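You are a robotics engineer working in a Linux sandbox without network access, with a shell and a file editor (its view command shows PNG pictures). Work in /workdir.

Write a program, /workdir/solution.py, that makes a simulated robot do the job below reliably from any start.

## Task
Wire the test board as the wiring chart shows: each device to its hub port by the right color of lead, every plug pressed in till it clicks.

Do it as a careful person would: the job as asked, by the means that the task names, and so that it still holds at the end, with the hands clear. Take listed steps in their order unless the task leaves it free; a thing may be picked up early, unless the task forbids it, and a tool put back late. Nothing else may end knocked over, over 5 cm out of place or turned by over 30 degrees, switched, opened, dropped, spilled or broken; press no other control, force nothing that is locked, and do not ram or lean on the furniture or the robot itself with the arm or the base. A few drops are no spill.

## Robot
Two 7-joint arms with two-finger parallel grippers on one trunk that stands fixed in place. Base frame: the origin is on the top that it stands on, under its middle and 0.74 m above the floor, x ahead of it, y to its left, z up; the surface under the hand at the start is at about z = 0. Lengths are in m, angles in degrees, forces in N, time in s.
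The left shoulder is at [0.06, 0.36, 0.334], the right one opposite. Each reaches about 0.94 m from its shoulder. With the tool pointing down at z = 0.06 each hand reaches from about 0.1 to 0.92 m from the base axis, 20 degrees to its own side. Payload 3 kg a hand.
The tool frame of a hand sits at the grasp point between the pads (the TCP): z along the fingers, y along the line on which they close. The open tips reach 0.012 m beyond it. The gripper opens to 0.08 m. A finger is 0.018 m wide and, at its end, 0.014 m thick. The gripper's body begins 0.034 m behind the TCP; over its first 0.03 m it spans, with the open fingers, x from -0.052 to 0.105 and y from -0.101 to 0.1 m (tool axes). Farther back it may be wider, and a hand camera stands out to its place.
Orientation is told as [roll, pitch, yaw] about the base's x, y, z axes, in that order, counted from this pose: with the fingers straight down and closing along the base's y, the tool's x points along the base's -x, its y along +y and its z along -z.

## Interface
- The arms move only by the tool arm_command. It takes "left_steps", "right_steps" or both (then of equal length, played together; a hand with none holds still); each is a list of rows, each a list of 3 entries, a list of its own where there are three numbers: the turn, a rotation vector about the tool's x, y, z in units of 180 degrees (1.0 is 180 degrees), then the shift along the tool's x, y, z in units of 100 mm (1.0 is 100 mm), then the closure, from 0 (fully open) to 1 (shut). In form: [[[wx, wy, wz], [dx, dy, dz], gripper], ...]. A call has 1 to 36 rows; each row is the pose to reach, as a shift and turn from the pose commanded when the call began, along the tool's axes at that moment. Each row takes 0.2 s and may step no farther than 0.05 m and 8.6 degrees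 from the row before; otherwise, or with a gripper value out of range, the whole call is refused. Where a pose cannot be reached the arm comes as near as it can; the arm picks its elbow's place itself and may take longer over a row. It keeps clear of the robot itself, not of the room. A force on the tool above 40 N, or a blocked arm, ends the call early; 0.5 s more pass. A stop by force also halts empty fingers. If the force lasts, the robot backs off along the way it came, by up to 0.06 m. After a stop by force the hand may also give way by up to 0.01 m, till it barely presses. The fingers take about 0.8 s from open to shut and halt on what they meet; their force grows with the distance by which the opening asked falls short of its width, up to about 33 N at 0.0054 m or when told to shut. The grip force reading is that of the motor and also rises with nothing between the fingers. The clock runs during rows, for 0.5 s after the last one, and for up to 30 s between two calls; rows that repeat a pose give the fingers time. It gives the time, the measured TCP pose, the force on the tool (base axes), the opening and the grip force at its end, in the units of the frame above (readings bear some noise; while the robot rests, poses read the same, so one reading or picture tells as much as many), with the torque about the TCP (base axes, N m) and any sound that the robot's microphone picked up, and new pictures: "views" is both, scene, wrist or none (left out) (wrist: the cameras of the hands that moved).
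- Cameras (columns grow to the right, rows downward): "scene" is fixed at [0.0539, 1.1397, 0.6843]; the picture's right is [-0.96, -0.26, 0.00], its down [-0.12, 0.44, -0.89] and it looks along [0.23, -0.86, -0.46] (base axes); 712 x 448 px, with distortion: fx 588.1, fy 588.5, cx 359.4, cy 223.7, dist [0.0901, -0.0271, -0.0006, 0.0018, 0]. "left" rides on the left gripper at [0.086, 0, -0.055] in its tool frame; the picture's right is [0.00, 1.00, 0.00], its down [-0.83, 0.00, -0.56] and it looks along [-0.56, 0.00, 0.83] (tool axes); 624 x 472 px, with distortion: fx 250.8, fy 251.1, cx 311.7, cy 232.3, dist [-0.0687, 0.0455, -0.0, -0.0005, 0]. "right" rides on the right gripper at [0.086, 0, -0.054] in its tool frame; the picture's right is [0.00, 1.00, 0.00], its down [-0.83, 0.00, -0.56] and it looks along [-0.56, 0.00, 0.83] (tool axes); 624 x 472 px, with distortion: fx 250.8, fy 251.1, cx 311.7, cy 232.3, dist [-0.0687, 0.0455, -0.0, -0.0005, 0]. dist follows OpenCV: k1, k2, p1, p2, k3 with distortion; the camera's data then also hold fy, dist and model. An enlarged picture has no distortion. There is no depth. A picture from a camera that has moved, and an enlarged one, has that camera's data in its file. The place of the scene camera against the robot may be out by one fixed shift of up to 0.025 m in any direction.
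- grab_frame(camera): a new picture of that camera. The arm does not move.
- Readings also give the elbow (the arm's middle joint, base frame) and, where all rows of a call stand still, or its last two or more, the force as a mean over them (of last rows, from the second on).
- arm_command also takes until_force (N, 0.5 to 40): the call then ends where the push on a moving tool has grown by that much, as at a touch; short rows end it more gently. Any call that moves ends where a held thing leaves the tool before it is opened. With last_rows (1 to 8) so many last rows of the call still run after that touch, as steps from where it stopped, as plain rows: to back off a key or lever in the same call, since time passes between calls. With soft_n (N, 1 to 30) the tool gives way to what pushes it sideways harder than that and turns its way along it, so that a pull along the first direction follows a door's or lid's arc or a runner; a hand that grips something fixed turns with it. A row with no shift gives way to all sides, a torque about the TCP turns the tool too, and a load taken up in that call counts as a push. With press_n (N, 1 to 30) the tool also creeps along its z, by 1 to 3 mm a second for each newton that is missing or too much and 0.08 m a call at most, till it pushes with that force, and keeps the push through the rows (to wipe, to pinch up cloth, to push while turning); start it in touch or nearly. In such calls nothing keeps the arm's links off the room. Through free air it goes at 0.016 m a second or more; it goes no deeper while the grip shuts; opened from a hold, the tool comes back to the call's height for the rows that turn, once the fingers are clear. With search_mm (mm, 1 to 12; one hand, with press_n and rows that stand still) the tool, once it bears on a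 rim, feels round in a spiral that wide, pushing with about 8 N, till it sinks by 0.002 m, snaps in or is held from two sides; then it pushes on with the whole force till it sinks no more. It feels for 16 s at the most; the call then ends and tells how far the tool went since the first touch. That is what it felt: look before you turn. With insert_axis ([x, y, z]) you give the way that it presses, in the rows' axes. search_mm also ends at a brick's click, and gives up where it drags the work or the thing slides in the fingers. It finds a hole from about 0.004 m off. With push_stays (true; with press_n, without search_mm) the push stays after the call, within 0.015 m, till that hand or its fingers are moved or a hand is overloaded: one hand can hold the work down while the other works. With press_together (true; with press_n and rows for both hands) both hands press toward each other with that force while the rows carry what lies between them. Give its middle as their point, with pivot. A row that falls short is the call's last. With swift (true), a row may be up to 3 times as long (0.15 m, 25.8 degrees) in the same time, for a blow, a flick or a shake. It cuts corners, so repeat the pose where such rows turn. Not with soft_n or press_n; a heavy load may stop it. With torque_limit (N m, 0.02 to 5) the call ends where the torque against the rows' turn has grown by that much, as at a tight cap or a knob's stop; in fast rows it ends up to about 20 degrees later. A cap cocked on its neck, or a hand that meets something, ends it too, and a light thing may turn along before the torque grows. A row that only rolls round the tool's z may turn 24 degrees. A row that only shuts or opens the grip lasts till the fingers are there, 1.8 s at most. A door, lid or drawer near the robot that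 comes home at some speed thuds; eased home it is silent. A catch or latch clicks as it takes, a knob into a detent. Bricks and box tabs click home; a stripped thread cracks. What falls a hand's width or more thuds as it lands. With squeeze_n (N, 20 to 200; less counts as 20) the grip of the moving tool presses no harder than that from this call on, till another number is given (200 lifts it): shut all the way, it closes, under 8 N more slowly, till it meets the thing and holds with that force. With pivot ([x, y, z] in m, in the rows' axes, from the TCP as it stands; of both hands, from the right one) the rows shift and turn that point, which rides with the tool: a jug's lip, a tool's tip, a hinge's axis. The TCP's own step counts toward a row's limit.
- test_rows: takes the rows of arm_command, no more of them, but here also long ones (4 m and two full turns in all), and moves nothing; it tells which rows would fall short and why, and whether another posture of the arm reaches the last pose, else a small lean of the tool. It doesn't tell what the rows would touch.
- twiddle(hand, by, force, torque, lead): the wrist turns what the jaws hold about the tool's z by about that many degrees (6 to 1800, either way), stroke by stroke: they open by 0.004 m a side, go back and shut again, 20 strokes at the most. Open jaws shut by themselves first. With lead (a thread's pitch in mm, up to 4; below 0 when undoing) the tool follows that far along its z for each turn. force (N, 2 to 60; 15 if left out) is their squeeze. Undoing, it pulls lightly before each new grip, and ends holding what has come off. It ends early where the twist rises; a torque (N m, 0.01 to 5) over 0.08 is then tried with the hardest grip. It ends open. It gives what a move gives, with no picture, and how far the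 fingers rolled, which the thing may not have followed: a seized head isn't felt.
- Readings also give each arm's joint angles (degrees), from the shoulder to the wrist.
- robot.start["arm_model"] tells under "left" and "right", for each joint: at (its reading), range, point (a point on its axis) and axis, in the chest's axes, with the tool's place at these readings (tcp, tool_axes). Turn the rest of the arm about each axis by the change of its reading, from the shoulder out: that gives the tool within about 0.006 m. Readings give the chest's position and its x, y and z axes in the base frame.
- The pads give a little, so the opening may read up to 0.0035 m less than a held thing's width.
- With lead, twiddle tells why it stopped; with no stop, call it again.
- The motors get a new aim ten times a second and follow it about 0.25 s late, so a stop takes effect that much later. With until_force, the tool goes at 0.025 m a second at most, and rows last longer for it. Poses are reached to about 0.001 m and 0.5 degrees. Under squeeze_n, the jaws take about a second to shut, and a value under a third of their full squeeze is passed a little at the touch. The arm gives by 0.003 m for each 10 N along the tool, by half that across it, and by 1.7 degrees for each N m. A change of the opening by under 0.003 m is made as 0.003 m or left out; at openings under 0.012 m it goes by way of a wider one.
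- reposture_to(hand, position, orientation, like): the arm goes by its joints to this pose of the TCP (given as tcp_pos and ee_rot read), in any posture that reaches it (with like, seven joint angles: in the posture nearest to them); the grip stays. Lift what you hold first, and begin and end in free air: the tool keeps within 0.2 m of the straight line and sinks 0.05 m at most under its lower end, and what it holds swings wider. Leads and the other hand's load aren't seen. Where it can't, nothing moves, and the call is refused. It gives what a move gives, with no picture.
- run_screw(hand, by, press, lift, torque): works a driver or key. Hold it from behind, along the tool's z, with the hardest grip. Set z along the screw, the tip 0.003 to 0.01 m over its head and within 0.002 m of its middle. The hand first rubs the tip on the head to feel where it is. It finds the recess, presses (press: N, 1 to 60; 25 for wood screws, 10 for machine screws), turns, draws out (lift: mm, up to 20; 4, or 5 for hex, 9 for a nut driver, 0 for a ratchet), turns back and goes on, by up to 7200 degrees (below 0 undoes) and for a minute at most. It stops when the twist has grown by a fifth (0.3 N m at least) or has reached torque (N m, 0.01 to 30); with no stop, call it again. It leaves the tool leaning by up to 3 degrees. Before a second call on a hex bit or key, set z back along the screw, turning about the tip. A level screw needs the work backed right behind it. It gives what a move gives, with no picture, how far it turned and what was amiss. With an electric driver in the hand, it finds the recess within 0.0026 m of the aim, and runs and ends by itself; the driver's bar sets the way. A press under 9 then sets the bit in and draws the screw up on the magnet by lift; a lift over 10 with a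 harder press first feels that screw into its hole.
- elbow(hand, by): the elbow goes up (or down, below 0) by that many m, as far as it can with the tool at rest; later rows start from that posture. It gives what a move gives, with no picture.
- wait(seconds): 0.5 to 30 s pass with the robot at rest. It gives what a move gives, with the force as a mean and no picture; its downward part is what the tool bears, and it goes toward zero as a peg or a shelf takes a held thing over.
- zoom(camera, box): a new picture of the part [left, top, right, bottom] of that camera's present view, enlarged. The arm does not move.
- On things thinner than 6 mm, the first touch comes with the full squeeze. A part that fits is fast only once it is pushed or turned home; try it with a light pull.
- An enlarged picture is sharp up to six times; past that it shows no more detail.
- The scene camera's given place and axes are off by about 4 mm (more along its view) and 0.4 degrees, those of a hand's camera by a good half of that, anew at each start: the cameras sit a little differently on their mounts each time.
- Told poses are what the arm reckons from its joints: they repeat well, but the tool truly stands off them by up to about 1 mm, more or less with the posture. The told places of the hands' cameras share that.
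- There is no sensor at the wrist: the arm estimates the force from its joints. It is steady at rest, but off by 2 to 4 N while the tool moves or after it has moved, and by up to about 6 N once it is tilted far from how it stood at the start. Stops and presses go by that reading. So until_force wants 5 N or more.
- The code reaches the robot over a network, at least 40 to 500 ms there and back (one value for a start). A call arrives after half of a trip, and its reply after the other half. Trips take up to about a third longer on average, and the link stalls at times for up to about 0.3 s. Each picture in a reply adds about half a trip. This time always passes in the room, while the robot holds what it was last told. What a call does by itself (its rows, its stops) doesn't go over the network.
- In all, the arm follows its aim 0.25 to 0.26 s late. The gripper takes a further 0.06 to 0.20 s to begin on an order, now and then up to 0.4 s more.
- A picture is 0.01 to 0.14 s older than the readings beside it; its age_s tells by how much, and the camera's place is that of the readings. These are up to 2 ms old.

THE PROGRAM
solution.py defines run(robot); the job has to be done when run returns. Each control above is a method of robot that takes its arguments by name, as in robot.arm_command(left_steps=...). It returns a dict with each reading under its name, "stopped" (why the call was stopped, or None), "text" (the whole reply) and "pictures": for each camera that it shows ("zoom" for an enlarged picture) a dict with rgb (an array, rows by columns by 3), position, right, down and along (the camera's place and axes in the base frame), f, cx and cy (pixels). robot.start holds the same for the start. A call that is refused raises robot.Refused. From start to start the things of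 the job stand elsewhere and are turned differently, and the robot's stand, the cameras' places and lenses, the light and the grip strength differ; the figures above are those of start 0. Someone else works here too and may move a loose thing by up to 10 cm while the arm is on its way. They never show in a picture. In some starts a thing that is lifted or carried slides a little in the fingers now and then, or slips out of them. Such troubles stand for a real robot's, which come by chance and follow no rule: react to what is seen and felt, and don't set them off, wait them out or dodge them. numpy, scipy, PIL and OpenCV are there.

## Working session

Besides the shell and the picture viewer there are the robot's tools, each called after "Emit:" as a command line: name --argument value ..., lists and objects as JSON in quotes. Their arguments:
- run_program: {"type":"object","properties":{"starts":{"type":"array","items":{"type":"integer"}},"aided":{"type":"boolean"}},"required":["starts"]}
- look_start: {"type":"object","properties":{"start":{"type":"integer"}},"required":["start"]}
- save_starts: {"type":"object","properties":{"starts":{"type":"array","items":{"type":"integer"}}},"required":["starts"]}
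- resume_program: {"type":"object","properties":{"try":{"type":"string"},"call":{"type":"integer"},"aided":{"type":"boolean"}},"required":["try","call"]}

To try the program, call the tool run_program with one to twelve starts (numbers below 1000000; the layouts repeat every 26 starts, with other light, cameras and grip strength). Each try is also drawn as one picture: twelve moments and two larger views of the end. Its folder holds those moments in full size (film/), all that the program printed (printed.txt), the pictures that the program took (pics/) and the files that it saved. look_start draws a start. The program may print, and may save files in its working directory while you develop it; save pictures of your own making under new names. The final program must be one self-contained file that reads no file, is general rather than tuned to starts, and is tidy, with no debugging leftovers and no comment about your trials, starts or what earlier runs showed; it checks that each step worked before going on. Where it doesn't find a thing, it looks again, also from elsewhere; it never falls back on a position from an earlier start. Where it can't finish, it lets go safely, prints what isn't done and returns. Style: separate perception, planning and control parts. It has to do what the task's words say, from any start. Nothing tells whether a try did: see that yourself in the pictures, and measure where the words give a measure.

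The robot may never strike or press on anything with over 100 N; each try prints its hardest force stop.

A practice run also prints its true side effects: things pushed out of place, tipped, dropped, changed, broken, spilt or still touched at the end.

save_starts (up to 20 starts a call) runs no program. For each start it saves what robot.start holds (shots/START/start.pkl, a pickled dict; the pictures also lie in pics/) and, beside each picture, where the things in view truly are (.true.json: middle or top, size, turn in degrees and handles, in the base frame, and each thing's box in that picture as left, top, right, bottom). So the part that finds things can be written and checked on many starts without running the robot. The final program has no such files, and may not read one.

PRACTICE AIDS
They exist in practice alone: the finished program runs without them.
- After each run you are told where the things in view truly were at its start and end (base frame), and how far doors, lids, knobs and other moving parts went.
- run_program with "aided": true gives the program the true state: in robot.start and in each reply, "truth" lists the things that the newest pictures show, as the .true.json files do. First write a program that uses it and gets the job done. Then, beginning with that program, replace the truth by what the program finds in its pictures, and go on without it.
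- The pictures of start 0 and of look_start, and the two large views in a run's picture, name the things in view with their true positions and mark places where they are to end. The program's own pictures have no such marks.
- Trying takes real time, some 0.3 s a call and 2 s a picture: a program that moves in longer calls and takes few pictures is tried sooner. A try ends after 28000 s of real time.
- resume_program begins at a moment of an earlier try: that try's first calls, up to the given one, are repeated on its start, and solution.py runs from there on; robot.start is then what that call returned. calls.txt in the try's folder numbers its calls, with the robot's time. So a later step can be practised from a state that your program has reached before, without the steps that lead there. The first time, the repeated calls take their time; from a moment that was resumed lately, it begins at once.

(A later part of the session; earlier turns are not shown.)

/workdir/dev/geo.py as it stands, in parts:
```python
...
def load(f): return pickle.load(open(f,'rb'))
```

```bash
mkdir -p /workdir/src && cd /workdir && cat > src/a_head.py <<'EOF'
"""Wire the test board as its wiring chart shows.

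The plugs lie flat and the sockets face up.  So one hand picks a plug up by its nut, the
other takes it over from behind, stands it upright and presses it in till it snaps.
Lengths are in m, angles in degrees, all in the base frame unless said otherwise.
"""
from dataclasses import dataclass
from itertools import product

import cv2
import numpy as np
from scipy.optimize import least_squares, linear_sum_assignment
from scipy.spatial.transform import Rotation

HANDS = ("left", "right")
OTHER = {"left": "right", "right": "left"}
UP = np.array([0.0, 0.0, 1.0])
TOOL_DOWN = np.diag([-1.0, 1.0, -1.0])


class Trouble(Exception):
    """A step did not work out."""


def unit(v):
    v = np.asarray(v, float)
    return v / np.maximum(np.linalg.norm(v, axis=-1, keepdims=True), 1e-12)


def flat(v):
    return np.asarray(v, float) * [1, 1, 0]


def heading(degrees):
    return np.array([np.cos(np.radians(degrees)), np.sin(np.radians(degrees)), 0.0])


def angle_between(a, b):
    return np.degrees(np.arccos(np.clip(np.sum(unit(a) * unit(b), axis=-1), -1, 1)))


def turn(axis, degrees):
    return Rotation.from_rotvec(unit(axis) * np.radians(degrees)).as_matrix()


def pose_of(rotation, position):
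    pose = np.eye(4)
    pose[:3, :3], pose[:3, 3] = rotation, position
    return pose


def axes_from(z, x):
    """The rotation with this z axis whose x axis is as near to x as it can be."""
    z = unit(z)
    x = unit(np.asarray(x, float) - np.dot(x, z) * z)
    return np.column_stack([x, np.cross(z, x), z])


def place(pose, points):
    return np.asarray(points, float) @ pose[:3, :3].T + pose[:3, 3]


def unplace(pose, points):
    return (np.asarray(points, float) - pose[:3, 3]) @ pose[:3, :3]


def shifted(pose, shift):
    return pose_of(pose[:3, :3], pose[:3, 3] + shift)


def backed_off(pose, distance):
    return shifted(pose, -distance * pose[:3, 2])


def pose_step(a, b):
    """Rotation vector (rad) and shift that lead from pose a to pose b, in a's axes."""
    return Rotation.from_matrix(a[:3, :3].T @ b[:3, :3]).as_rotvec(), unplace(a, b[:3, 3])


def pose_between(a, b, share):
    spin, shift = pose_step(a, b)
    return a @ pose_of(Rotation.from_rotvec(spin * share).as_matrix(), shift * share)


def box_grid(low, high, spacing):
    """Points that fill a box, its faces included."""
    ticks = [np.linspace(a, b, int(np.ceil((b - a) / spacing - 1e-6)) + 1) for a, b in zip(low, high)]
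    return np.stack(np.meshgrid(*ticks, indexing="ij"), -1).reshape(-1, 3)


def balls(centres, radius):
    centres = np.reshape(centres, (-1, 3))
    return np.column_stack([centres, np.broadcast_to(radius, len(centres))])


EOF
cat > src/b_things.py <<'EOF'
# ======================================================================================
# The things of the job
# ======================================================================================

LEAD_HUES = {"red": 2, "yellow": 49, "green": 136, "blue": 221, "purple": 268}
HUB_HUE, SENSOR_HUE = 30, 180
CABLE_RADIUS = 0.002
CABLE_LENGTH = 0.29

# A plug from its tip backward: (from, to, radius there, radius here, coloured).
PLUG_PARTS = (
    (0.0020, 0.0105, 0.0043, 0.0043, False),
    (0.0105, 0.0200, 0.0070, 0.0070, False),
    (0.0200, 0.0395, 0.0074, 0.0074, True),
    (0.0395, 0.0430, 0.0074, 0.0047, True),
    (0.0430, 0.0530, 0.0047, 0.0030, True),
    (0.0530, 0.0620, CABLE_RADIUS, CABLE_RADIUS, True),
)
PIN_LENGTH, BODY_MIDDLE, PLUG_LENGTH, PLUG_RADIUS = 0.0105, 0.031, 0.053, 0.0075


@dataclass
class Plug:
    tip: np.ndarray
    axis: np.ndarray  # from the cable toward the tip
    match: float = 0.0  # how well the pictures agree with this pose, 0 to 1

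    def at(self, behind_tip):
        return self.tip - np.multiply.outer(behind_tip, self.axis)

    @property
    def middle(self):
        return self.at(BODY_MIDDLE)

    def placed(self, pose):
        return Plug(place(pose, self.tip), pose[:3, :3] @ self.axis, self.match)

    def seen_from(self, pose):
        return self.placed(np.linalg.inv(pose))

    def balls(self):
        return balls(self.at(np.array([0.005, 0.016, 0.026, 0.036, 0.048])), [0.005, 0.008, 0.008, 0.008, 0.005])


class Board:
    """Its frame lies on the hub's face amid the ports: x toward the devices, y toward port 1."""

    FACE_HEIGHT = 0.034
    HUB_SIZE = (0.046, 0.206)
    PORTS = np.array([[0.0, 0.032 * (2.5 - i), 0.0] for i in range(6)])
    SOCKETS = np.array([[0.072, 0.08 * (2 - i), 0.0] for i in range(5)])
    RING_RADII = (0.0095, 0.0065)
    PLATE = ((-0.041, -0.206, -0.034), (0.15, 0.206, -0.028))
    HUB = ((-0.032, -0.103, -0.028), (0.015, 0.103, 0.0))
    DEVICES = tuple(((0.041, y - 0.028, -0.028), (0.142, y + 0.028, 0.0)) for y in SOCKETS[:, 1])
    KNOBS = tuple(((0.118 - r, y - r, 0.0), (0.118 + r, y + r, h)) for y, r, h in
                  zip(SOCKETS[:, 1], (0.019, 0.018, 0.011, 0.014, 0.018), (0.022, 0.038, 0.022, 0.030, 0.014)))

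    def __init__(self, origin, yaw):
        self.yaw = yaw
        self.pose = pose_of(turn(UP, yaw), origin)
        self.holes = place(self.pose, np.vstack([self.PORTS, self.SOCKETS]))
        self.middle = place(self.pose, [0.04, 0.0, 0.0])

    def port_hole(self, port):
        return port

    def device_hole(self, device):
        return len(self.PORTS) + device

    def outlines(self, boxes):
        return [place(self.pose, list(product(*zip(low, high)))) for low, high in boxes]


class Chart:
    """Its frame lies on the table under its middle: x away from the reader, y to the left."""

    HALF_WIDTH, HALF_DEPTH, HEIGHT, LEAN = 0.21, 0.098, 0.265, 0.58
    BAR = ((-0.1425, 0.084), (0.1425, 0.122))
    PORT_DOTS = tuple((0.046 * (2.5 - i), 0.1127) for i in range(6))
    DEVICE_DOTS = tuple((0.0757 * (2 - i), 0.1973) for i in range(5))

    def __init__(self, x, y, yaw):
        self.pose = pose_of(turn(UP, yaw), [x, y, 0.0])

    def on_face(self, points):
        y, z = np.reshape(points, (-1, 2)).T
        return place(self.pose, np.column_stack([self.LEAN * z - 0.0985, y, z]))

    def outline(self):
        foot = place(self.pose, [[self.HALF_DEPTH, side * self.HALF_WIDTH, 0.0] for side in (-1, 1)])
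        face = self.on_face(list(product((-self.HALF_WIDTH, self.HALF_WIDTH), (0.0, self.HEIGHT))))
        return np.vstack([face, foot])


@dataclass
class Wire:
    colour: str
    device: int
    port: int


EOF
cat > src/c_perception.py <<'EOF'
# ======================================================================================
# Perception
# ======================================================================================

class Picture:
    """A camera picture with its geometry.  `mount` corrects the camera's told pose."""

    def __init__(self, data, gains=(1.0, 1.0, 1.0), mount=np.eye(4)):
        self.rgb = data["rgb"].astype(np.float32) * np.float32(gains)
        told = Rotation.from_matrix(np.column_stack([data["right"], data["down"], data["along"]]))
        self.told_pose = pose_of(told.as_matrix(), data["position"])
        self.pose = self.told_pose @ mount
        self.focal = np.array([data["f"], data.get("fy", data["f"])])
        self.centre = np.array([data["cx"], data["cy"]])
        self.distortion = np.array(data.get("dist", np.zeros(5)), float)
        self.size = np.array(self.rgb.shape[1::-1])

    @property
    def position(self):
        return self.pose[:3, 3]

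    def project(self, points, pose=None):
        local = unplace(self.pose if pose is None else pose, points)
        x, y = np.moveaxis(np.clip(local[..., :2] / np.maximum(local[..., 2:], 1e-3), -3, 3), -1, 0)
        k1, k2, p1, p2, k3 = self.distortion
        r2 = x * x + y * y
        radial = 1 + r2 * (k1 + r2 * (k2 + r2 * k3))
        return np.stack([x * radial + 2 * p1 * x * y + p2 * (r2 + 2 * x * x),
                         y * radial + 2 * p2 * x * y + p1 * (r2 + 2 * y * y)], -1) * self.focal + self.centre

    def shows(self, points, border=0):
        pixels = self.project(points)
        return np.all((pixels >= border) & (pixels <= self.size - 1 - border), axis=-1)

    def rays(self, pixels):
        matrix = np.array([[self.focal[0], 0, self.centre[0]], [0, self.focal[1], self.centre[1]], [0, 0, 1]])
        ideal = cv2.undistortPoints(np.reshape(pixels, (-1, 1, 2)).astype(float), matrix, self.distortion)
        return unit(np.column_stack([ideal[:, 0], np.ones(len(ideal))])) @ self.pose[:3, :3].T

    def on_level(self, pixels, height):
        rays = self.rays(pixels)
        return self.position + rays * ((height - self.position[2]) / np.minimum(rays[:, 2:], -1e-3))

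    def sample(self, image, points):
        """What a per-pixel image holds at a two-dimensional array of points in space."""
        pixels = self.project(points).astype(np.float32)
        return cv2.remap(image, pixels, None, cv2.INTER_LINEAR, borderValue=0)

    def without(self, image, outlines, margin=2):
        """The image with the convex bodies around these point sets blanked out."""
        image = image.copy()
        for points in outlines:
            shares = np.linspace(0, 1, 5)[:, None, None, None]
            edges = (shares * points[:, None] + (1 - shares) * points[None]).reshape(-1, 3)
            hull = cv2.convexHull(np.round(self.project(edges)).astype(np.int32))
            cv2.fillConvexPoly(image, hull, 0)
            cv2.polylines(image, [hull], True, 0, 2 * margin + 1)
        return image

    def tint(self, hue, tolerance=20):
        """How strongly each pixel has this hue: its chroma, or 0 for another hue or for grey."""
        found, saturation, value = cv2.split(cv2.cvtColor(self.rgb, cv2.COLOR_RGB2HSV))
        off = np.abs((found - hue + 180) % 360 - 180)
        gate = np.clip((tolerance - off) / 5, 0, 1) * np.clip((saturation - 0.12) / 0.1, 0, 1)
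        return (saturation * value * gate).astype(np.float32)

    def lead_tint(self, colour):
        return self.tint(LEAD_HUES[colour], 14 if colour in ("red", "yellow") else 23)


def level_grid(centre, half_size, step):
    """A level square of points; rows run along x and columns along y."""
    xs, ys = (np.arange(-round(half / step), round(half / step) + 1) * step for half in np.broadcast_to(half_size, 2))
    return np.stack(np.meshgrid(xs, ys, [0.0], indexing="ij"), -1)[:, :, 0] + centre


def blobs(mask, least_area):
    count, labels, stats, _ = cv2.connectedComponentsWithStats(mask.astype(np.uint8))
    return [labels == i for i in range(1, count) if stats[i, cv2.CC_STAT_AREA] >= least_area]


def opened(mask, width):
    disc = cv2.getStructuringElement(cv2.MORPH_ELLIPSE, (width, width))
    return cv2.morphologyEx(mask.astype(np.uint8), cv2.MORPH_OPEN, disc)


def white_balance(picture):
    """Channel gains that make the bench top grey and give it a brightness of 80."""
    grid = level_grid([0.3, 0.0, 0.0], (0.2, 0.5), 0.01)
    colours = picture.sample(picture.rgb, grid)[picture.shows(grid, 2)]
    return 80 / np.maximum(np.median(colours, axis=0), 1)


def orange_bars(picture, height):
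    """Long orange things, taken to lie at this height: middle, direction, length and width."""
    bars = []
    for blob in blobs(opened(picture.tint(HUB_HUE, 12) > 70, 3), 150):
        outline = max(cv2.findContours(blob.astype(np.uint8), cv2.RETR_EXTERNAL, cv2.CHAIN_APPROX_NONE)[0], key=len)
        points = picture.on_level(outline, height)
        middle, (length, width), direction = cv2.minAreaRect(np.float32(points[:, :2] * 1000))
        if length < width:
            length, width, direction = width, length, direction + 90
        bars.append((np.append(np.array(middle) / 1000, height), direction, length / 1000, width / 1000))
    return bars


def find_board(picture):
    """The board's rough pose, from the orange hub and the teal sensor beside it."""
    teal = picture.tint(SENSOR_HUE, 18)
    for middle, direction, length, width in orange_bars(picture, Board.FACE_HEIGHT):
        if abs(length - Board.HUB_SIZE[1]) > 0.03 or abs(width - Board.HUB_SIZE[0]) > 0.025:
            continue
        for yaw in (direction - 90, direction + 90):
            board = Board(middle + 0.0085 * heading(yaw), (yaw + 180) % 360 - 180)
            face = place(board.pose, level_grid([0.09, 0.0, 0.0], (0.03, 0.02), 0.004))
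            if np.mean(picture.sample(teal, face) > 25) > 0.4:
                return board
    return None


def ring_response(picture, centre, reach, step):
    """How much like a socket's metal ring the picture looks, on a grid around centre."""
    rim = Board.RING_RADII[0] + 0.003
    radius = np.linalg.norm(level_grid(np.zeros(3), rim, step), axis=-1)
    grid = level_grid(centre, reach + rim, step)
    patch = picture.sample(picture.rgb, grid)
    response = 0
    for ring in Board.RING_RADII:
        offset = (radius - ring) / 0.0006
        kernel = offset * np.exp(-offset ** 2 / 2) / np.maximum(radius, step)
        kernel = np.where(kernel > 0, kernel / kernel[kernel > 0].sum(), -kernel / kernel[kernel < 0].sum())
        response = response + np.linalg.norm(cv2.filter2D(patch, -1, kernel.astype(np.float32)), axis=-1)
    cut = len(radius) // 2
    return response[cut:-cut, cut:-cut], grid[cut:-cut, cut:-cut]


def find_rings(picture, board, reach=0.012):
    """The pixels of the sockets that the picture shows clearly, by their number on the board."""
    step, found = 0.0004, {}
    for hole, centre in enumerate(board.holes):
        if not picture.shows(centre, 20):
            continue
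        response, grid = ring_response(picture, centre, reach, step)
        row, column = np.unravel_index(np.argmax(response), response.shape)
        if min(row, column) == 0 or max(row, column) == len(response) - 1 or response[row, column] < 60:
            continue
        point = grid[row, column].copy()
        for axis, (a, b, c) in enumerate((response[row - 1:row + 2, column], response[row, column - 1:column + 2])):
            point[axis] += step * (a - c) / (2 * (a - 2 * b + c) - 1e-9)
        found[hole] = picture.project(point)
    return found


def calibrate(sightings, board):
    """Fit the board's pose and one camera's mount to rings seen from several poses.

    Returns the board, the mount and the misses of the rings, in pixels.
    """
    def unpack(x):
        mount = pose_of(Rotation.from_rotvec(x[4:7]).as_matrix(), x[7:])
        return Board(x[:3], np.degrees(x[3])), mount

    def misses(x):
        fitted, mount = unpack(x)
        return np.vstack([picture.project(fitted.holes[list(rings)], picture.told_pose @ mount) - list(rings.values())
                          for picture, rings in sightings])

    def residuals(x):
        errors = misses(x).ravel() / 0.4
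        expected = np.r_[(x[2] - Board.FACE_HEIGHT) / 0.0005, x[4:7] / 0.004, x[7:] / 0.002]
        return np.r_[errors / (1 + (errors / 2) ** 2) ** 0.375, expected]

    start = np.r_[board.pose[:3, 3], np.radians(board.yaw), np.zeros(6)]
    x = least_squares(residuals, start, x_scale=0.001).x
    return (*unpack(x), np.linalg.norm(misses(x), axis=1))


def find_chart(picture):
    """The chart's pose, from the hub that is drawn on it."""
    (y0, z0), (y1, z1) = Chart.BAR
    orange = cv2.GaussianBlur(np.clip(picture.tint(HUB_HUE, 12) / 80, 0, 1), (0, 0), 1.0)
    face = np.stack(np.meshgrid(np.arange(y0 - 0.02, y1 + 0.02, 0.003), np.arange(z0 - 0.012, z1 + 0.012, 0.002)), -1)
    inside = np.all((face > [y0, z0]) & (face < [y1, z1]), axis=-1)

    def mismatch(x):
        return (picture.sample(orange, Chart(*x).on_face(face).reshape(*inside.shape, 3)) - inside).ravel()

    for middle, direction, length, _ in orange_bars(picture, (z0 + z1) / 2):
        if abs(length - (y1 - y0)) > 0.04:
            continue
        yaw = direction + 90 if heading(direction + 90) @ (middle - picture.position) > 0 else direction - 90
        x = np.append((middle - Chart(0, 0, yaw).on_face([0, (z0 + z1) / 2])[0])[:2], yaw)
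        for _ in range(8):
            steps = np.diag([0.001, 0.001, 0.3])
            slopes = np.column_stack([(mismatch(x + step) - mismatch(x - step)) / 2 for step in steps])
            x = x - steps @ np.clip(np.linalg.lstsq(slopes, mismatch(x), rcond=None)[0], -4, 4)
        if np.mean(mismatch(x) ** 2) < 0.2:
            return Chart(*x)
    return None


def read_chart(picture, chart):
    """The wires that the chart asks for: each colour has one dot on a device and one on a port."""
    spot = np.array(list(product((-0.002, 0.0, 0.002), repeat=2)))
    tints = [picture.lead_tint(colour) for colour in LEAD_HUES]
    places = []
    for dots in (Chart.DEVICE_DOTS, Chart.PORT_DOTS):
        points = np.array([chart.on_face(spot + dot) for dot in dots])
        strength = np.array([np.minimum(picture.sample(tint, points), 50).mean(axis=1) for tint in tints])
        colours, chosen = linear_sum_assignment(-strength)
        if strength[colours, chosen].min() < 20:
            return None
        places.append(chosen)
    return [Wire(colour, int(device), int(port)) for colour, device, port in zip(LEAD_HUES, *places)]


def find_bins(picture, hidden):
    """Points on the rims of the red parts bins."""
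    mask = opened(picture.without(picture.lead_tint("red"), hidden) > 40, 3)
    points = [np.zeros((0, 3))]
    for blob in blobs(mask, 400):
        rim = picture.on_level(np.argwhere(blob)[:, ::-1], 0.06)
        points.append(np.unique(np.round(rim / 0.02), axis=0) * 0.02)
    return np.vstack(points)


def plug_template(yaw, step):
    """A plug seen from above, for matching: coloured body and boot, none of it on nut and pin."""
    grid = level_grid(np.zeros(3), 0.034, step)
    behind, aside = BODY_MIDDLE - grid @ heading(yaw), np.abs(grid @ heading(yaw + 90))
    radius = np.interp(behind, [0.0195, 0.02, 0.0395, 0.043, 0.053, 0.062, 0.0625],
                       [-1, 0.007, 0.007, 0.0045, 0.003, 0.0015, -1])
    body = aside < radius
    around = (aside > np.maximum(radius, -0.003) + 0.002) & (aside < 0.014) & (behind > 0.008) & (behind < 0.056)
    return ((body * 1.0 - around * 0.7) / body.sum()).astype(np.float32)


def spot_plugs(picture, tint, centre, half_size, height=PLUG_RADIUS):
    """Plug-shaped patches in a tint image, taken to lie level at this height; the best first."""
    step, reach = 0.001, 50
    grid = level_grid([centre[0], centre[1], height], np.add(half_size, reach * step), step)
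    top = np.clip(picture.sample(tint, grid) / 45 - 0.3, 0, 1)
    yaws = np.arange(0, 360, 15)
    templates = [plug_template(yaw, step) for yaw in yaws]
    found = []
    for blob in blobs(opened(top > 0.6, 9), 60):
        cells = np.argwhere(blob)
        if len(cells) > 2500:
            continue
        window = tuple(slice(max(low - reach, 0), high + reach) for low, high in zip(cells.min(0), cells.max(0)))
        scores = np.array([cv2.filter2D(top[window], -1, template) for template in templates]) * blob[window]
        while scores.max() > 0.45:
            k, row, column = np.unravel_index(np.argmax(scores), scores.shape)
            middle = grid[window][row, column]
            found.append(Plug(middle + BODY_MIDDLE * heading(yaws[k]), heading(yaws[k]), float(scores.max())))
            scores[:, np.linalg.norm(grid[window] - middle, axis=-1) < 0.014] = 0
    return sorted(found, key=lambda plug: -plug.match)


def plug_outlines(picture, plug):
    """The outline of each part of a plug in the picture, the farthest part first."""
    side = axes_from(plug.axis, picture.position - plug.middle + 1e-6)
    angles = np.linspace(0, 2 * np.pi, 16, endpoint=False)
    circle = np.column_stack([np.cos(angles), np.sin(angles)]) @ side[:, :2].T * 1.01
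    camera = (plug.tip - picture.position) @ plug.axis
    outlines = []
    for front, back, front_radius, back_radius, coloured in sorted(
            PLUG_PARTS, key=lambda part: -max(part[0] - camera, camera - part[1])):
        pixels = picture.project(np.vstack([plug.at(front) + front_radius * circle, plug.at(back) + back_radius * circle]))
        outlines.append((pixels[cv2.convexHull(np.float32(pixels), returnPoints=False)[:, 0]], coloured))
    return outlines


def depth_inside(outline, pixels):
    """How far pixels lie inside a convex outline; negative outside."""
    edges = np.roll(outline, -1, axis=0) - outline
    inward = unit(edges[:, ::-1] * [-1, 1])
    return np.min(pixels @ inward.T - np.sum(outline * inward, axis=1), axis=1)


def plug_cover(picture, plug, pixels, blur):
    """The share of each pixel that the plug's coloured part would fill."""
    cover = np.zeros(len(pixels))
    previous = np.full(len(pixels), -np.inf)
    for outline, coloured in plug_outlines(picture, plug):
        depth = depth_inside(outline, pixels)
        previous = np.maximum(previous, depth) if coloured else np.minimum(previous, -depth)
    return cover + 0.5 + 0.5 * np.tanh(0.8 * previous / blur)


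def plug_evidence(picture, tint, plug, blur_width):
    """Pixels around a plug's expected place, how coloured they are, and the blur in pixels."""
    scale = picture.focal[0] / unplace(picture.pose, plug.middle)[2]
    blur, margin = max(blur_width * scale, 0.7), (0.003 + 2 * blur_width) * scale
    ends = picture.project(plug.at(np.array([0.014, 0.050])))
    pad = PLUG_RADIUS * scale * 1.3 + margin
    low, high = np.maximum(ends.min(0) - pad, 0), np.minimum(ends.max(0) + pad, picture.size - 1)
    stride = max(int(0.0007 * scale), 1)
    pixels = np.mgrid[int(low[0]):int(high[0]):stride, int(low[1]):int(high[1]):stride].reshape(2, -1).T
    if len(pixels) < 50:
        return None
    ahead = Plug(plug.tip + 0.002 * plug.axis, plug.axis)
    near = np.max([depth_inside(outline, pixels) for outline, _ in plug_outlines(picture, ahead)], axis=0) > -margin
    cable = unit(ends[1] - ends[0])
    pixels = pixels[near & ((pixels - ends[1]) @ cable < margin + PLUG_RADIUS * scale * abs(
        unit(plug.middle - picture.position) @ plug.axis))]
    inside = plug_cover(picture, plug, pixels, blur) > 0.6
    if inside.sum() < 10:
        return None
    level = max(np.percentile(tint[pixels[inside, 1], pixels[inside, 0]], 60), 25)
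    share = cv2.GaussianBlur(np.clip(tint / (0.7 * level), 0, 1), (0, 0), max(blur * blur - 0.5, 0.01) ** 0.5)
    return pixels, share[pixels[:, 1], pixels[:, 0]], blur


def fit_plug(views, guess, side, spread, anchor=None):
    """Fit a plug's pose to (picture, tint) pairs.

    The pose is expected to differ from `anchor` (or the guess) by about `spread`: shifts along
    `side`, across it and along the plug, then tilts toward `side` and across it.
    """
    anchor = anchor or guess
    frame = axes_from(anchor.axis, side)
    sizes = np.array([0.001, 0.001, 0.001, 3.0, 3.0])
    spread = np.asarray(spread, float) / sizes

    def plug_at(x):
        axis = unit(frame @ np.append(np.radians(x[3:] * sizes[3:]), 1))
        return Plug(anchor.middle + frame @ (x[:3] * sizes[:3]) + BODY_MIDDLE * axis, axis)

    def errors(x, evidence):
        plug = plug_at(x)
        return [plug_cover(picture, plug, pixels, blur) - share for picture, (pixels, share, blur) in evidence]

    lean = guess.axis @ frame
    x = np.r_[(guess.middle - anchor.middle) @ frame, np.degrees(lean[:2] / max(lean[2], 0.3))] / sizes
    for blur_width, rounds in ((0.002, 4), (0.001, 3), (0.0005, 4)):
        evidence = [(picture, plug_evidence(picture, tint, plug_at(x), blur_width)) for picture, tint in views]
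        if any(seen is None for _, seen in evidence):
            return Plug(guess.tip, guess.axis, 0.0)
        for _ in range(rounds):
            now = errors(x, evidence)
            weights = np.concatenate([np.sqrt(3000 / len(e) / (1 + (e / 0.35) ** 2)) for e in now])
            now = np.concatenate(now)
            slopes = np.column_stack([(np.concatenate(errors(x + 0.1 * e, evidence)) - now) / 0.1 for e in np.eye(5)])
            system = np.vstack([slopes * weights[:, None], np.diag(1 / spread), 0.3 * np.eye(5)])
            target = np.r_[now * weights, x / spread, np.zeros(5)]
            x = x - np.clip(np.linalg.lstsq(system, target, rcond=None)[0], -3, 3)
    plug = plug_at(x)
    overlaps = []
    for picture, (pixels, share, blur) in evidence:
        cover = plug_cover(picture, plug, pixels, blur)
        overlaps.append(np.minimum(cover, share).sum() / np.maximum(cover, share).sum())
    plug.match = float(min(overlaps))
    return plug


def cable_points(picture, tint, centre, half_size, plugs):
    """Places on the table where a lead of this tint lies, apart from the given plugs."""
    bodies = [plug.at(np.array([0.008, 0.055]))[:, None] + box_grid([-0.006] * 3, [0.006] * 3, 1) for plug in plugs]
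    tint = picture.without(tint, [body.reshape(-1, 3) for body in bodies])
    grid = level_grid([centre[0], centre[1], CABLE_RADIUS], half_size, 0.001)
    points = grid[picture.sample(tint, grid) > 22]
    return flat(np.unique(np.round(points / 0.004), axis=0) * 0.004) + CABLE_RADIUS * UP


EOF
cat > /tmp/t1.py <<'EOF'
import sys,pickle,json,time
exec(''.join(open('/workdir/src/'+f).read() for f in ('a_head.py','b_things.py','c_perception.py')))
np.set_printoptions(precision=4,suppress=True)
def L(i,n): return pickle.load(open(f'/workdir/runs/009_start{i}/{n}.pkl','rb'))[0]
for i in range(12):
    t0=time.time()
    T=json.load(open(f'/workdir/runs/009_start{i}/truth.json'))
    gL=white_balance(Picture(L(i,'oL'))); gR=white_balance(Picture(L(i,'oR')))
    oL,cL,bL=[Picture(L(i,n),gL) for n in ('oL','cL','bL')]; oR=Picture(L(i,'oR'),gR)
    b=find_board(oR); b2=find_board(oL)
    S=[(p,find_rings(p,b)) for p in (bL,oL)]
    B,m,e=calibrate([s for s in S if s[1]],b)
    ch=find_chart(cL); tc=[t for t in T if 'chart' in t['name']][0]
    w=read_chart(cL,ch)
    print(i,b.pose[:3,3],round(b.yaw,1),b2 is not None,'->',B.pose[:3,3],round(B.yaw,2),[len(s[1]) for s in S],np.median(e).round(2),'chart',(ch.pose[:2,3]-tc['centre'][:2]),''.join('%s%d%d '%(x.colour[0],x.device,x.port+1) for x in w) if w else None)
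    hid=B.outlines((Board.HUB,)+Board.DEVICES+Board.KNOBS)+[ch.outline()]
    out=[]
    for p,cy in ((oL,0.28),(oR,-0.28)):
        for c in LEAD_HUES:
            tint=p.without(p.lead_tint(c),hid)
            for s in spot_plugs(p,tint,(0.38,cy),(0.28,0.28)):
                f=fit_plug([(p,tint)],s,UP,(1e-5,.01,.01,.01,20))
                tt=min([t for t in T if t['name']==c+' plug'],key=lambda t:np.linalg.norm(t['centre']-f.at(.0265)))
                yaw=np.degrees(np.arctan2(f.axis[1],f.axis[0])); lead=[t for t in T if t['name']==c+' lead'][0]
                out.append('%s %.2f/%.2f %.0f,%.0f%s'%(c[0],s.match,f.match,np.linalg.norm(tt['centre']-f.at(.0265))*1000,(yaw-tt['yaw'])%180-90,'' if f.axis@(f.tip-lead['centre'])>0 else '!'))
    print('    ',' | '.join(out),len(find_bins(oL,hid)),round(time.time()-t0,1))
EOF
python3 /tmp/t1.py
```

```text
0 [ 0.2616 -0.0034  0.034 ] 0.2 True -> [0.2608 0.0013 0.0339] -0.06 [10, 7] 0.12 chart [-0.002   0.0005] r02 y14 g36 b21 p45 
     r 0.95/0.78 1,-2 | r 0.94/0.79 1,-1 | r 0.55/0.59 19,13! | r 0.52/0.54 20,-5! | g 0.82/0.85 1,0 | g 0.80/0.85 1,-2 | g 0.52/0.58 20,14! | g 0.51/0.58 20,10! | p 0.87/0.81 1,-1 | p 0.86/0.80 1,-1 | p 0.54/0.56 20,-8! | p 0.53/0.61 18,-12! | y 0.93/0.79 1,0 | y 0.92/0.80 2,-0 | y 0.54/0.45 53,-1! | y 0.54/0.44 47,-0! | y 0.53/0.58 144,-22 | y 0.52/0.62 9,-0 | y 0.52/0.62 8,0 | y 0.50/0.48 118,-17 | b 0.94/0.75 1,1 | b 0.92/0.73 2,-0 | b 0.60/0.53 19,3! | b 0.58/0.52 21,3! 219 2.8
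1 [ 0.259  -0.0027  0.034 ] 0.2 True -> [0.2615 0.0008 0.0338] -0.04 [10, 7] 0.13 chart [-0.0008  0.0005] r02 y14 g36 b21 p45 
     r 0.91/0.84 1,-0 | r 0.91/0.81 1,1 | r 0.55/0.59 20,-12! | r 0.55/0.60 19,-14! | g 0.82/0.86 2,-1 | g 0.82/0.86 2,-1 | g 0.57/0.61 19,-15! | g 0.57/0.62 20,-16! | p 0.84/0.81 1,1 | p 0.83/0.81 1,1 | p 0.55/0.59 19,13! | p 0.52/0.57 20,12! | y 0.96/0.83 3,1 | y 0.96/0.81 2,2 | y 0.56/0.69 6,1 | y 0.55/0.54 20,-9! | b 0.94/0.81 1,-1 | b 0.93/0.81 2,2 | b 0.55/0.58 18,7! | b 0.54/0.58 17,8! 246 2.3
2 [ 0.2657 -0.0137  0.034 ] 0.2 True -> [ 0.2579 -0.0016  0.034 ] -0.01 [0, 2] 0.17 chart [-0.0027 -0.0007] r02 y14 g36 b21 p45 
     r 0.92/0.76 2,-1 | r 0.92/0.75 3,-2 | r 0.52/0.56 20,-1! | r 0.51/0.54 21,-8! | g 0.84/0.82 2,0 | g 0.79/0.82 2,-0 | g 0.54/0.57 19,6! | g 0.52/0.56 18,1! | p 0.87/0.76 2,-1 | p 0.87/0.77 1,-0 | p 0.57/0.56 20,8! | p 0.54/0.54 20,10! | y 0.90/0.83 7,1 | y 0.90/0.81 7,0 | y 0.54/0.58 24,-14! | y 0.53/0.56 26,-13! | b 0.94/0.79 6,1 | b 0.93/0.78 5,1 | b 0.56/0.56 26,7! | b 0.56/0.57 24,9! 209 2.5
3 [ 0.2626 -0.099   0.034 ] 0.5 True -> [ 0.2621 -0.1002  0.034 ] -0.14 [9, 3] 0.1 chart [ 0.0018 -0.0003] r02 y14 g36 b21 p45 
     r 0.87/0.78 3,-1 | r 0.85/0.79 3,-0 | r 0.55/0.57 20,12! | r 0.53/0.58 20,11! | r 0.51/0.49 35,14! | r 0.48/0.47 37,12! | g 0.85/0.88 3,-0 | g 0.84/0.91 3,-0 | g 0.61/0.60 18,-15! | g 0.60/0.58 18,-13! | p 0.92/0.81 3,2 | p 0.92/0.84 3,-1 | p 0.62/0.54 23,-2! | p 0.59/0.57 20,1! | y 0.91/0.83 1,1 | y 0.91/0.85 2,-0 | y 0.53/0.60 18,-13! | y 0.51/0.57 19,-10! | b 0.94/0.79 3,1 | b 0.94/0.80 2,-0 | b 0.56/0.58 19,2! | b 0.55/0.60 19,14! 199 2.2
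4 [0.2606 0.0449 0.034 ] 0.3 True -> [0.2577 0.0513 0.034 ] 0.1 [10, 7] 0.09 chart [-0.0038  0.0016] r02 y14 g36 b21 p45 
     r 0.96/0.81 4,1 | r 0.96/0.80 4,1 | r 0.54/0.58 21,-1! | r 0.54/0.58 22,-4! | g 0.86/0.86 4,0 | g 0.86/0.85 3,-0 | g 0.55/0.59 20,0! | g 0.54/0.59 20,7! | p 0.90/0.82 5,-0 | p 0.90/0.81 4,0 | p 0.54/0.59 21,5! | p 0.54/0.60 20,4! | y 0.93/0.84 1,1 | y 0.93/0.84 1,-0 | y 0.53/0.54 19,12! | y 0.53/0.55 19,11! | b 0.90/0.81 1,2 | b 0.89/0.82 1,-0 | b 0.57/0.58 18,-10! | b 0.57/0.59 17,-11! 222 2.5
5 [ 0.264  -0.0025  0.034 ] 0.1 True -> [ 0.2596 -0.0012  0.0341] -0.1 [11, 5] 0.1 chart [-0.0025 -0.0014] r02 y14 g36 b21 p45 
     r 0.92/0.77 2,-2 | r 0.90/0.80 2,-1 | r 0.56/0.58 18,4! | r 0.55/0.62 19,-14! | g 0.83/0.83 3,-1 | g 0.83/0.84 3,-1 | g 0.56/0.59 21,11! | g 0.54/0.58 21,13! | p 0.87/0.79 3,-0 | p 0.85/0.80 2,-0 | p 0.60/0.58 20,-0! | p 0.55/0.59 18,10! | y 0.93/0.83 2,1 | y 0.93/0.84 2,1 | y 0.55/0.57 18,15! | y 0.54/0.60 18,15! | b 0.92/0.80 1,2 | b 0.91/0.80 2,-2 | b 0.56/0.59 18,7! | b 0.53/0.56 19,8! 230 2.6
6 [ 0.2612 -0.0045  0.034 ] -0.1 True -> [ 0.2607 -0.002   0.0339] -0.14 [10, 4] 0.07 chart [ 0.0001 -0.0017] r02 y14 g36 b21 p45 
     r 0.90/0.81 1,-0 | r 0.89/0.80 1,-1 | r 0.54/0.57 21,-10! | r 0.54/0.59 18,-13! | g 0.83/0.84 1,-1 | g 0.80/0.83 1,-1 | g 0.56/0.61 20,-16! | g 0.52/0.56 19,-16! | p 0.82/0.81 2,-0 | p 0.79/0.82 1,-0 | p 0.53/0.63 16,-15! | p 0.47/0.60 17,-15! | y 0.91/0.78 4,2 | y 0.90/0.78 4,2 | y 0.54/0.58 23,10! | y 0.53/0.56 24,10! | y 0.51/0.47 41,9! | b 0.87/0.74 4,-2 | b 0.86/0.74 5,1 | b 0.54/0.58 22,10! | b 0.54/0.56 23,7! 220 2.5
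7 [ 0.2615 -0.0018  0.034 ] 0.1 True -> [ 0.2612 -0.0003  0.034 ] -0.04 [10, 8] 0.1 chart [-0.0006 -0.0021] r02 y14 g36 b21 p45 
     r 0.96/0.81 2,1 | r 0.95/0.80 2,-0 | r 0.54/0.57 19,1! | r 0.53/0.57 20,-3! | g 0.83/0.83 2,0 | g 0.81/0.85 2,-1 | g 0.54/0.58 19,5! | g 0.54/0.57 19,10! | p 0.81/0.79 1,1 | p 0.76/0.77 2,-17 | p 0.49/0.51 18,-3! | y 0.96/0.83 1,-0 | y 0.96/0.83 1,-0 | y 0.57/0.68 5,-0 | y 0.57/0.67 6,1 | y 0.51/0.43 35,-2! | b 0.93/0.77 1,1 | b 0.93/0.79 1,-0 | b 0.57/0.57 21,13! | b 0.56/0.56 19,3! 223 2.6
8 [ 0.2602 -0.0073  0.034 ] 0.2 True -> [ 0.2597 -0.0009  0.0338] -0.11 [10, 6] 0.07 chart [-0.0003 -0.0027] r02 y14 g36 b21 p45 
     r 0.93/0.79 2,-1 | r 0.92/0.79 4,-1 | r 0.56/0.58 16,-12! | r 0.55/0.56 18,-10! | g 0.78/0.84 3,1 | g 0.76/0.83 2,0 | g 0.53/0.58 17,-14! | g 0.53/0.58 17,-14! | p 0.83/0.83 3,-0 | p 0.82/0.82 3,0 | p 0.55/0.61 16,12! | p 0.55/0.60 16,11! | y 0.91/0.84 3,-0 | y 0.91/0.83 4,1 | y 0.53/0.57 21,13! | y 0.53/0.56 20,-12! | b 0.91/0.83 3,-1 | b 0.89/0.81 4,1 | b 0.57/0.57 21,-6! | b 0.56/0.54 23,-4! 189 2.6
9 [ 0.2591 -0.005   0.034 ] 0.2 True -> [0.2623 0.0023 0.0342] -0.13 [10, 9] 0.08 chart [0.0034 0.0066] r02 y14 g36 b21 p45 
     r 0.92/0.80 4,1 | r 0.92/0.81 4,-0 | r 0.56/0.56 24,9! | r 0.55/0.56 23,12! | g 0.84/0.87 4,0 | g 0.83/0.86 4,-1 | g 0.57/0.61 21,-15! | g 0.57/0.61 21,-15! | p 0.85/0.81 5,1 | p 0.84/0.80 5,-1 | p 0.60/0.59 22,-10! | p 0.56/0.58 22,-13! | y 0.92/0.80 3,1 | y 0.92/0.81 3,1 | y 0.54/0.56 20,8! | y 0.53/0.57 20,10! | y 0.48/0.44 37,10! | b 0.88/0.77 3,-1 | b 0.87/0.76 2,1 | b 0.56/0.59 20,7! | b 0.50/0.55 21,7! 262 2.7
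10 [ 0.2577 -0.0018  0.034 ] -0.3 True -> [0.2587 0.0019 0.0343] -0.04 [11, 11] 0.2 chart [-0.0046  0.0012] r02 y14 g36 b21 p45 
     r 0.97/0.84 4,-1 | r 0.92/0.81 3,-7 | r 0.55/0.56 22,1! | r 0.55/0.57 21,2! | g 0.87/0.85 5,-1 | g 0.87/0.86 5,-1 | g 0.56/0.63 17,-17! | g 0.54/0.56 18,2! | p 0.88/0.83 2,2 | p 0.88/0.83 2,1 | p 0.57/0.58 19,-5! | p 0.55/0.57 19,1! | y 0.93/0.79 5,1 | y 0.91/0.77 4,-0 | y 0.57/0.49 58,-2! | y 0.51/0.55 23,-4! | y 0.50/0.67 8,0 | b 0.91/0.76 4,1 | b 0.88/0.76 3,-2 | b 0.60/0.56 20,4! | b 0.56/0.54 22,7! 196 2.7Traceback (most recent call last):
  File "/tmp/t1.py", line 14, in <module>
    w=read_chart(cL,ch)
  File "<string>", line 405, in read_chart
AttributeError: 'NoneType' object has no attribute 'on_face'
```

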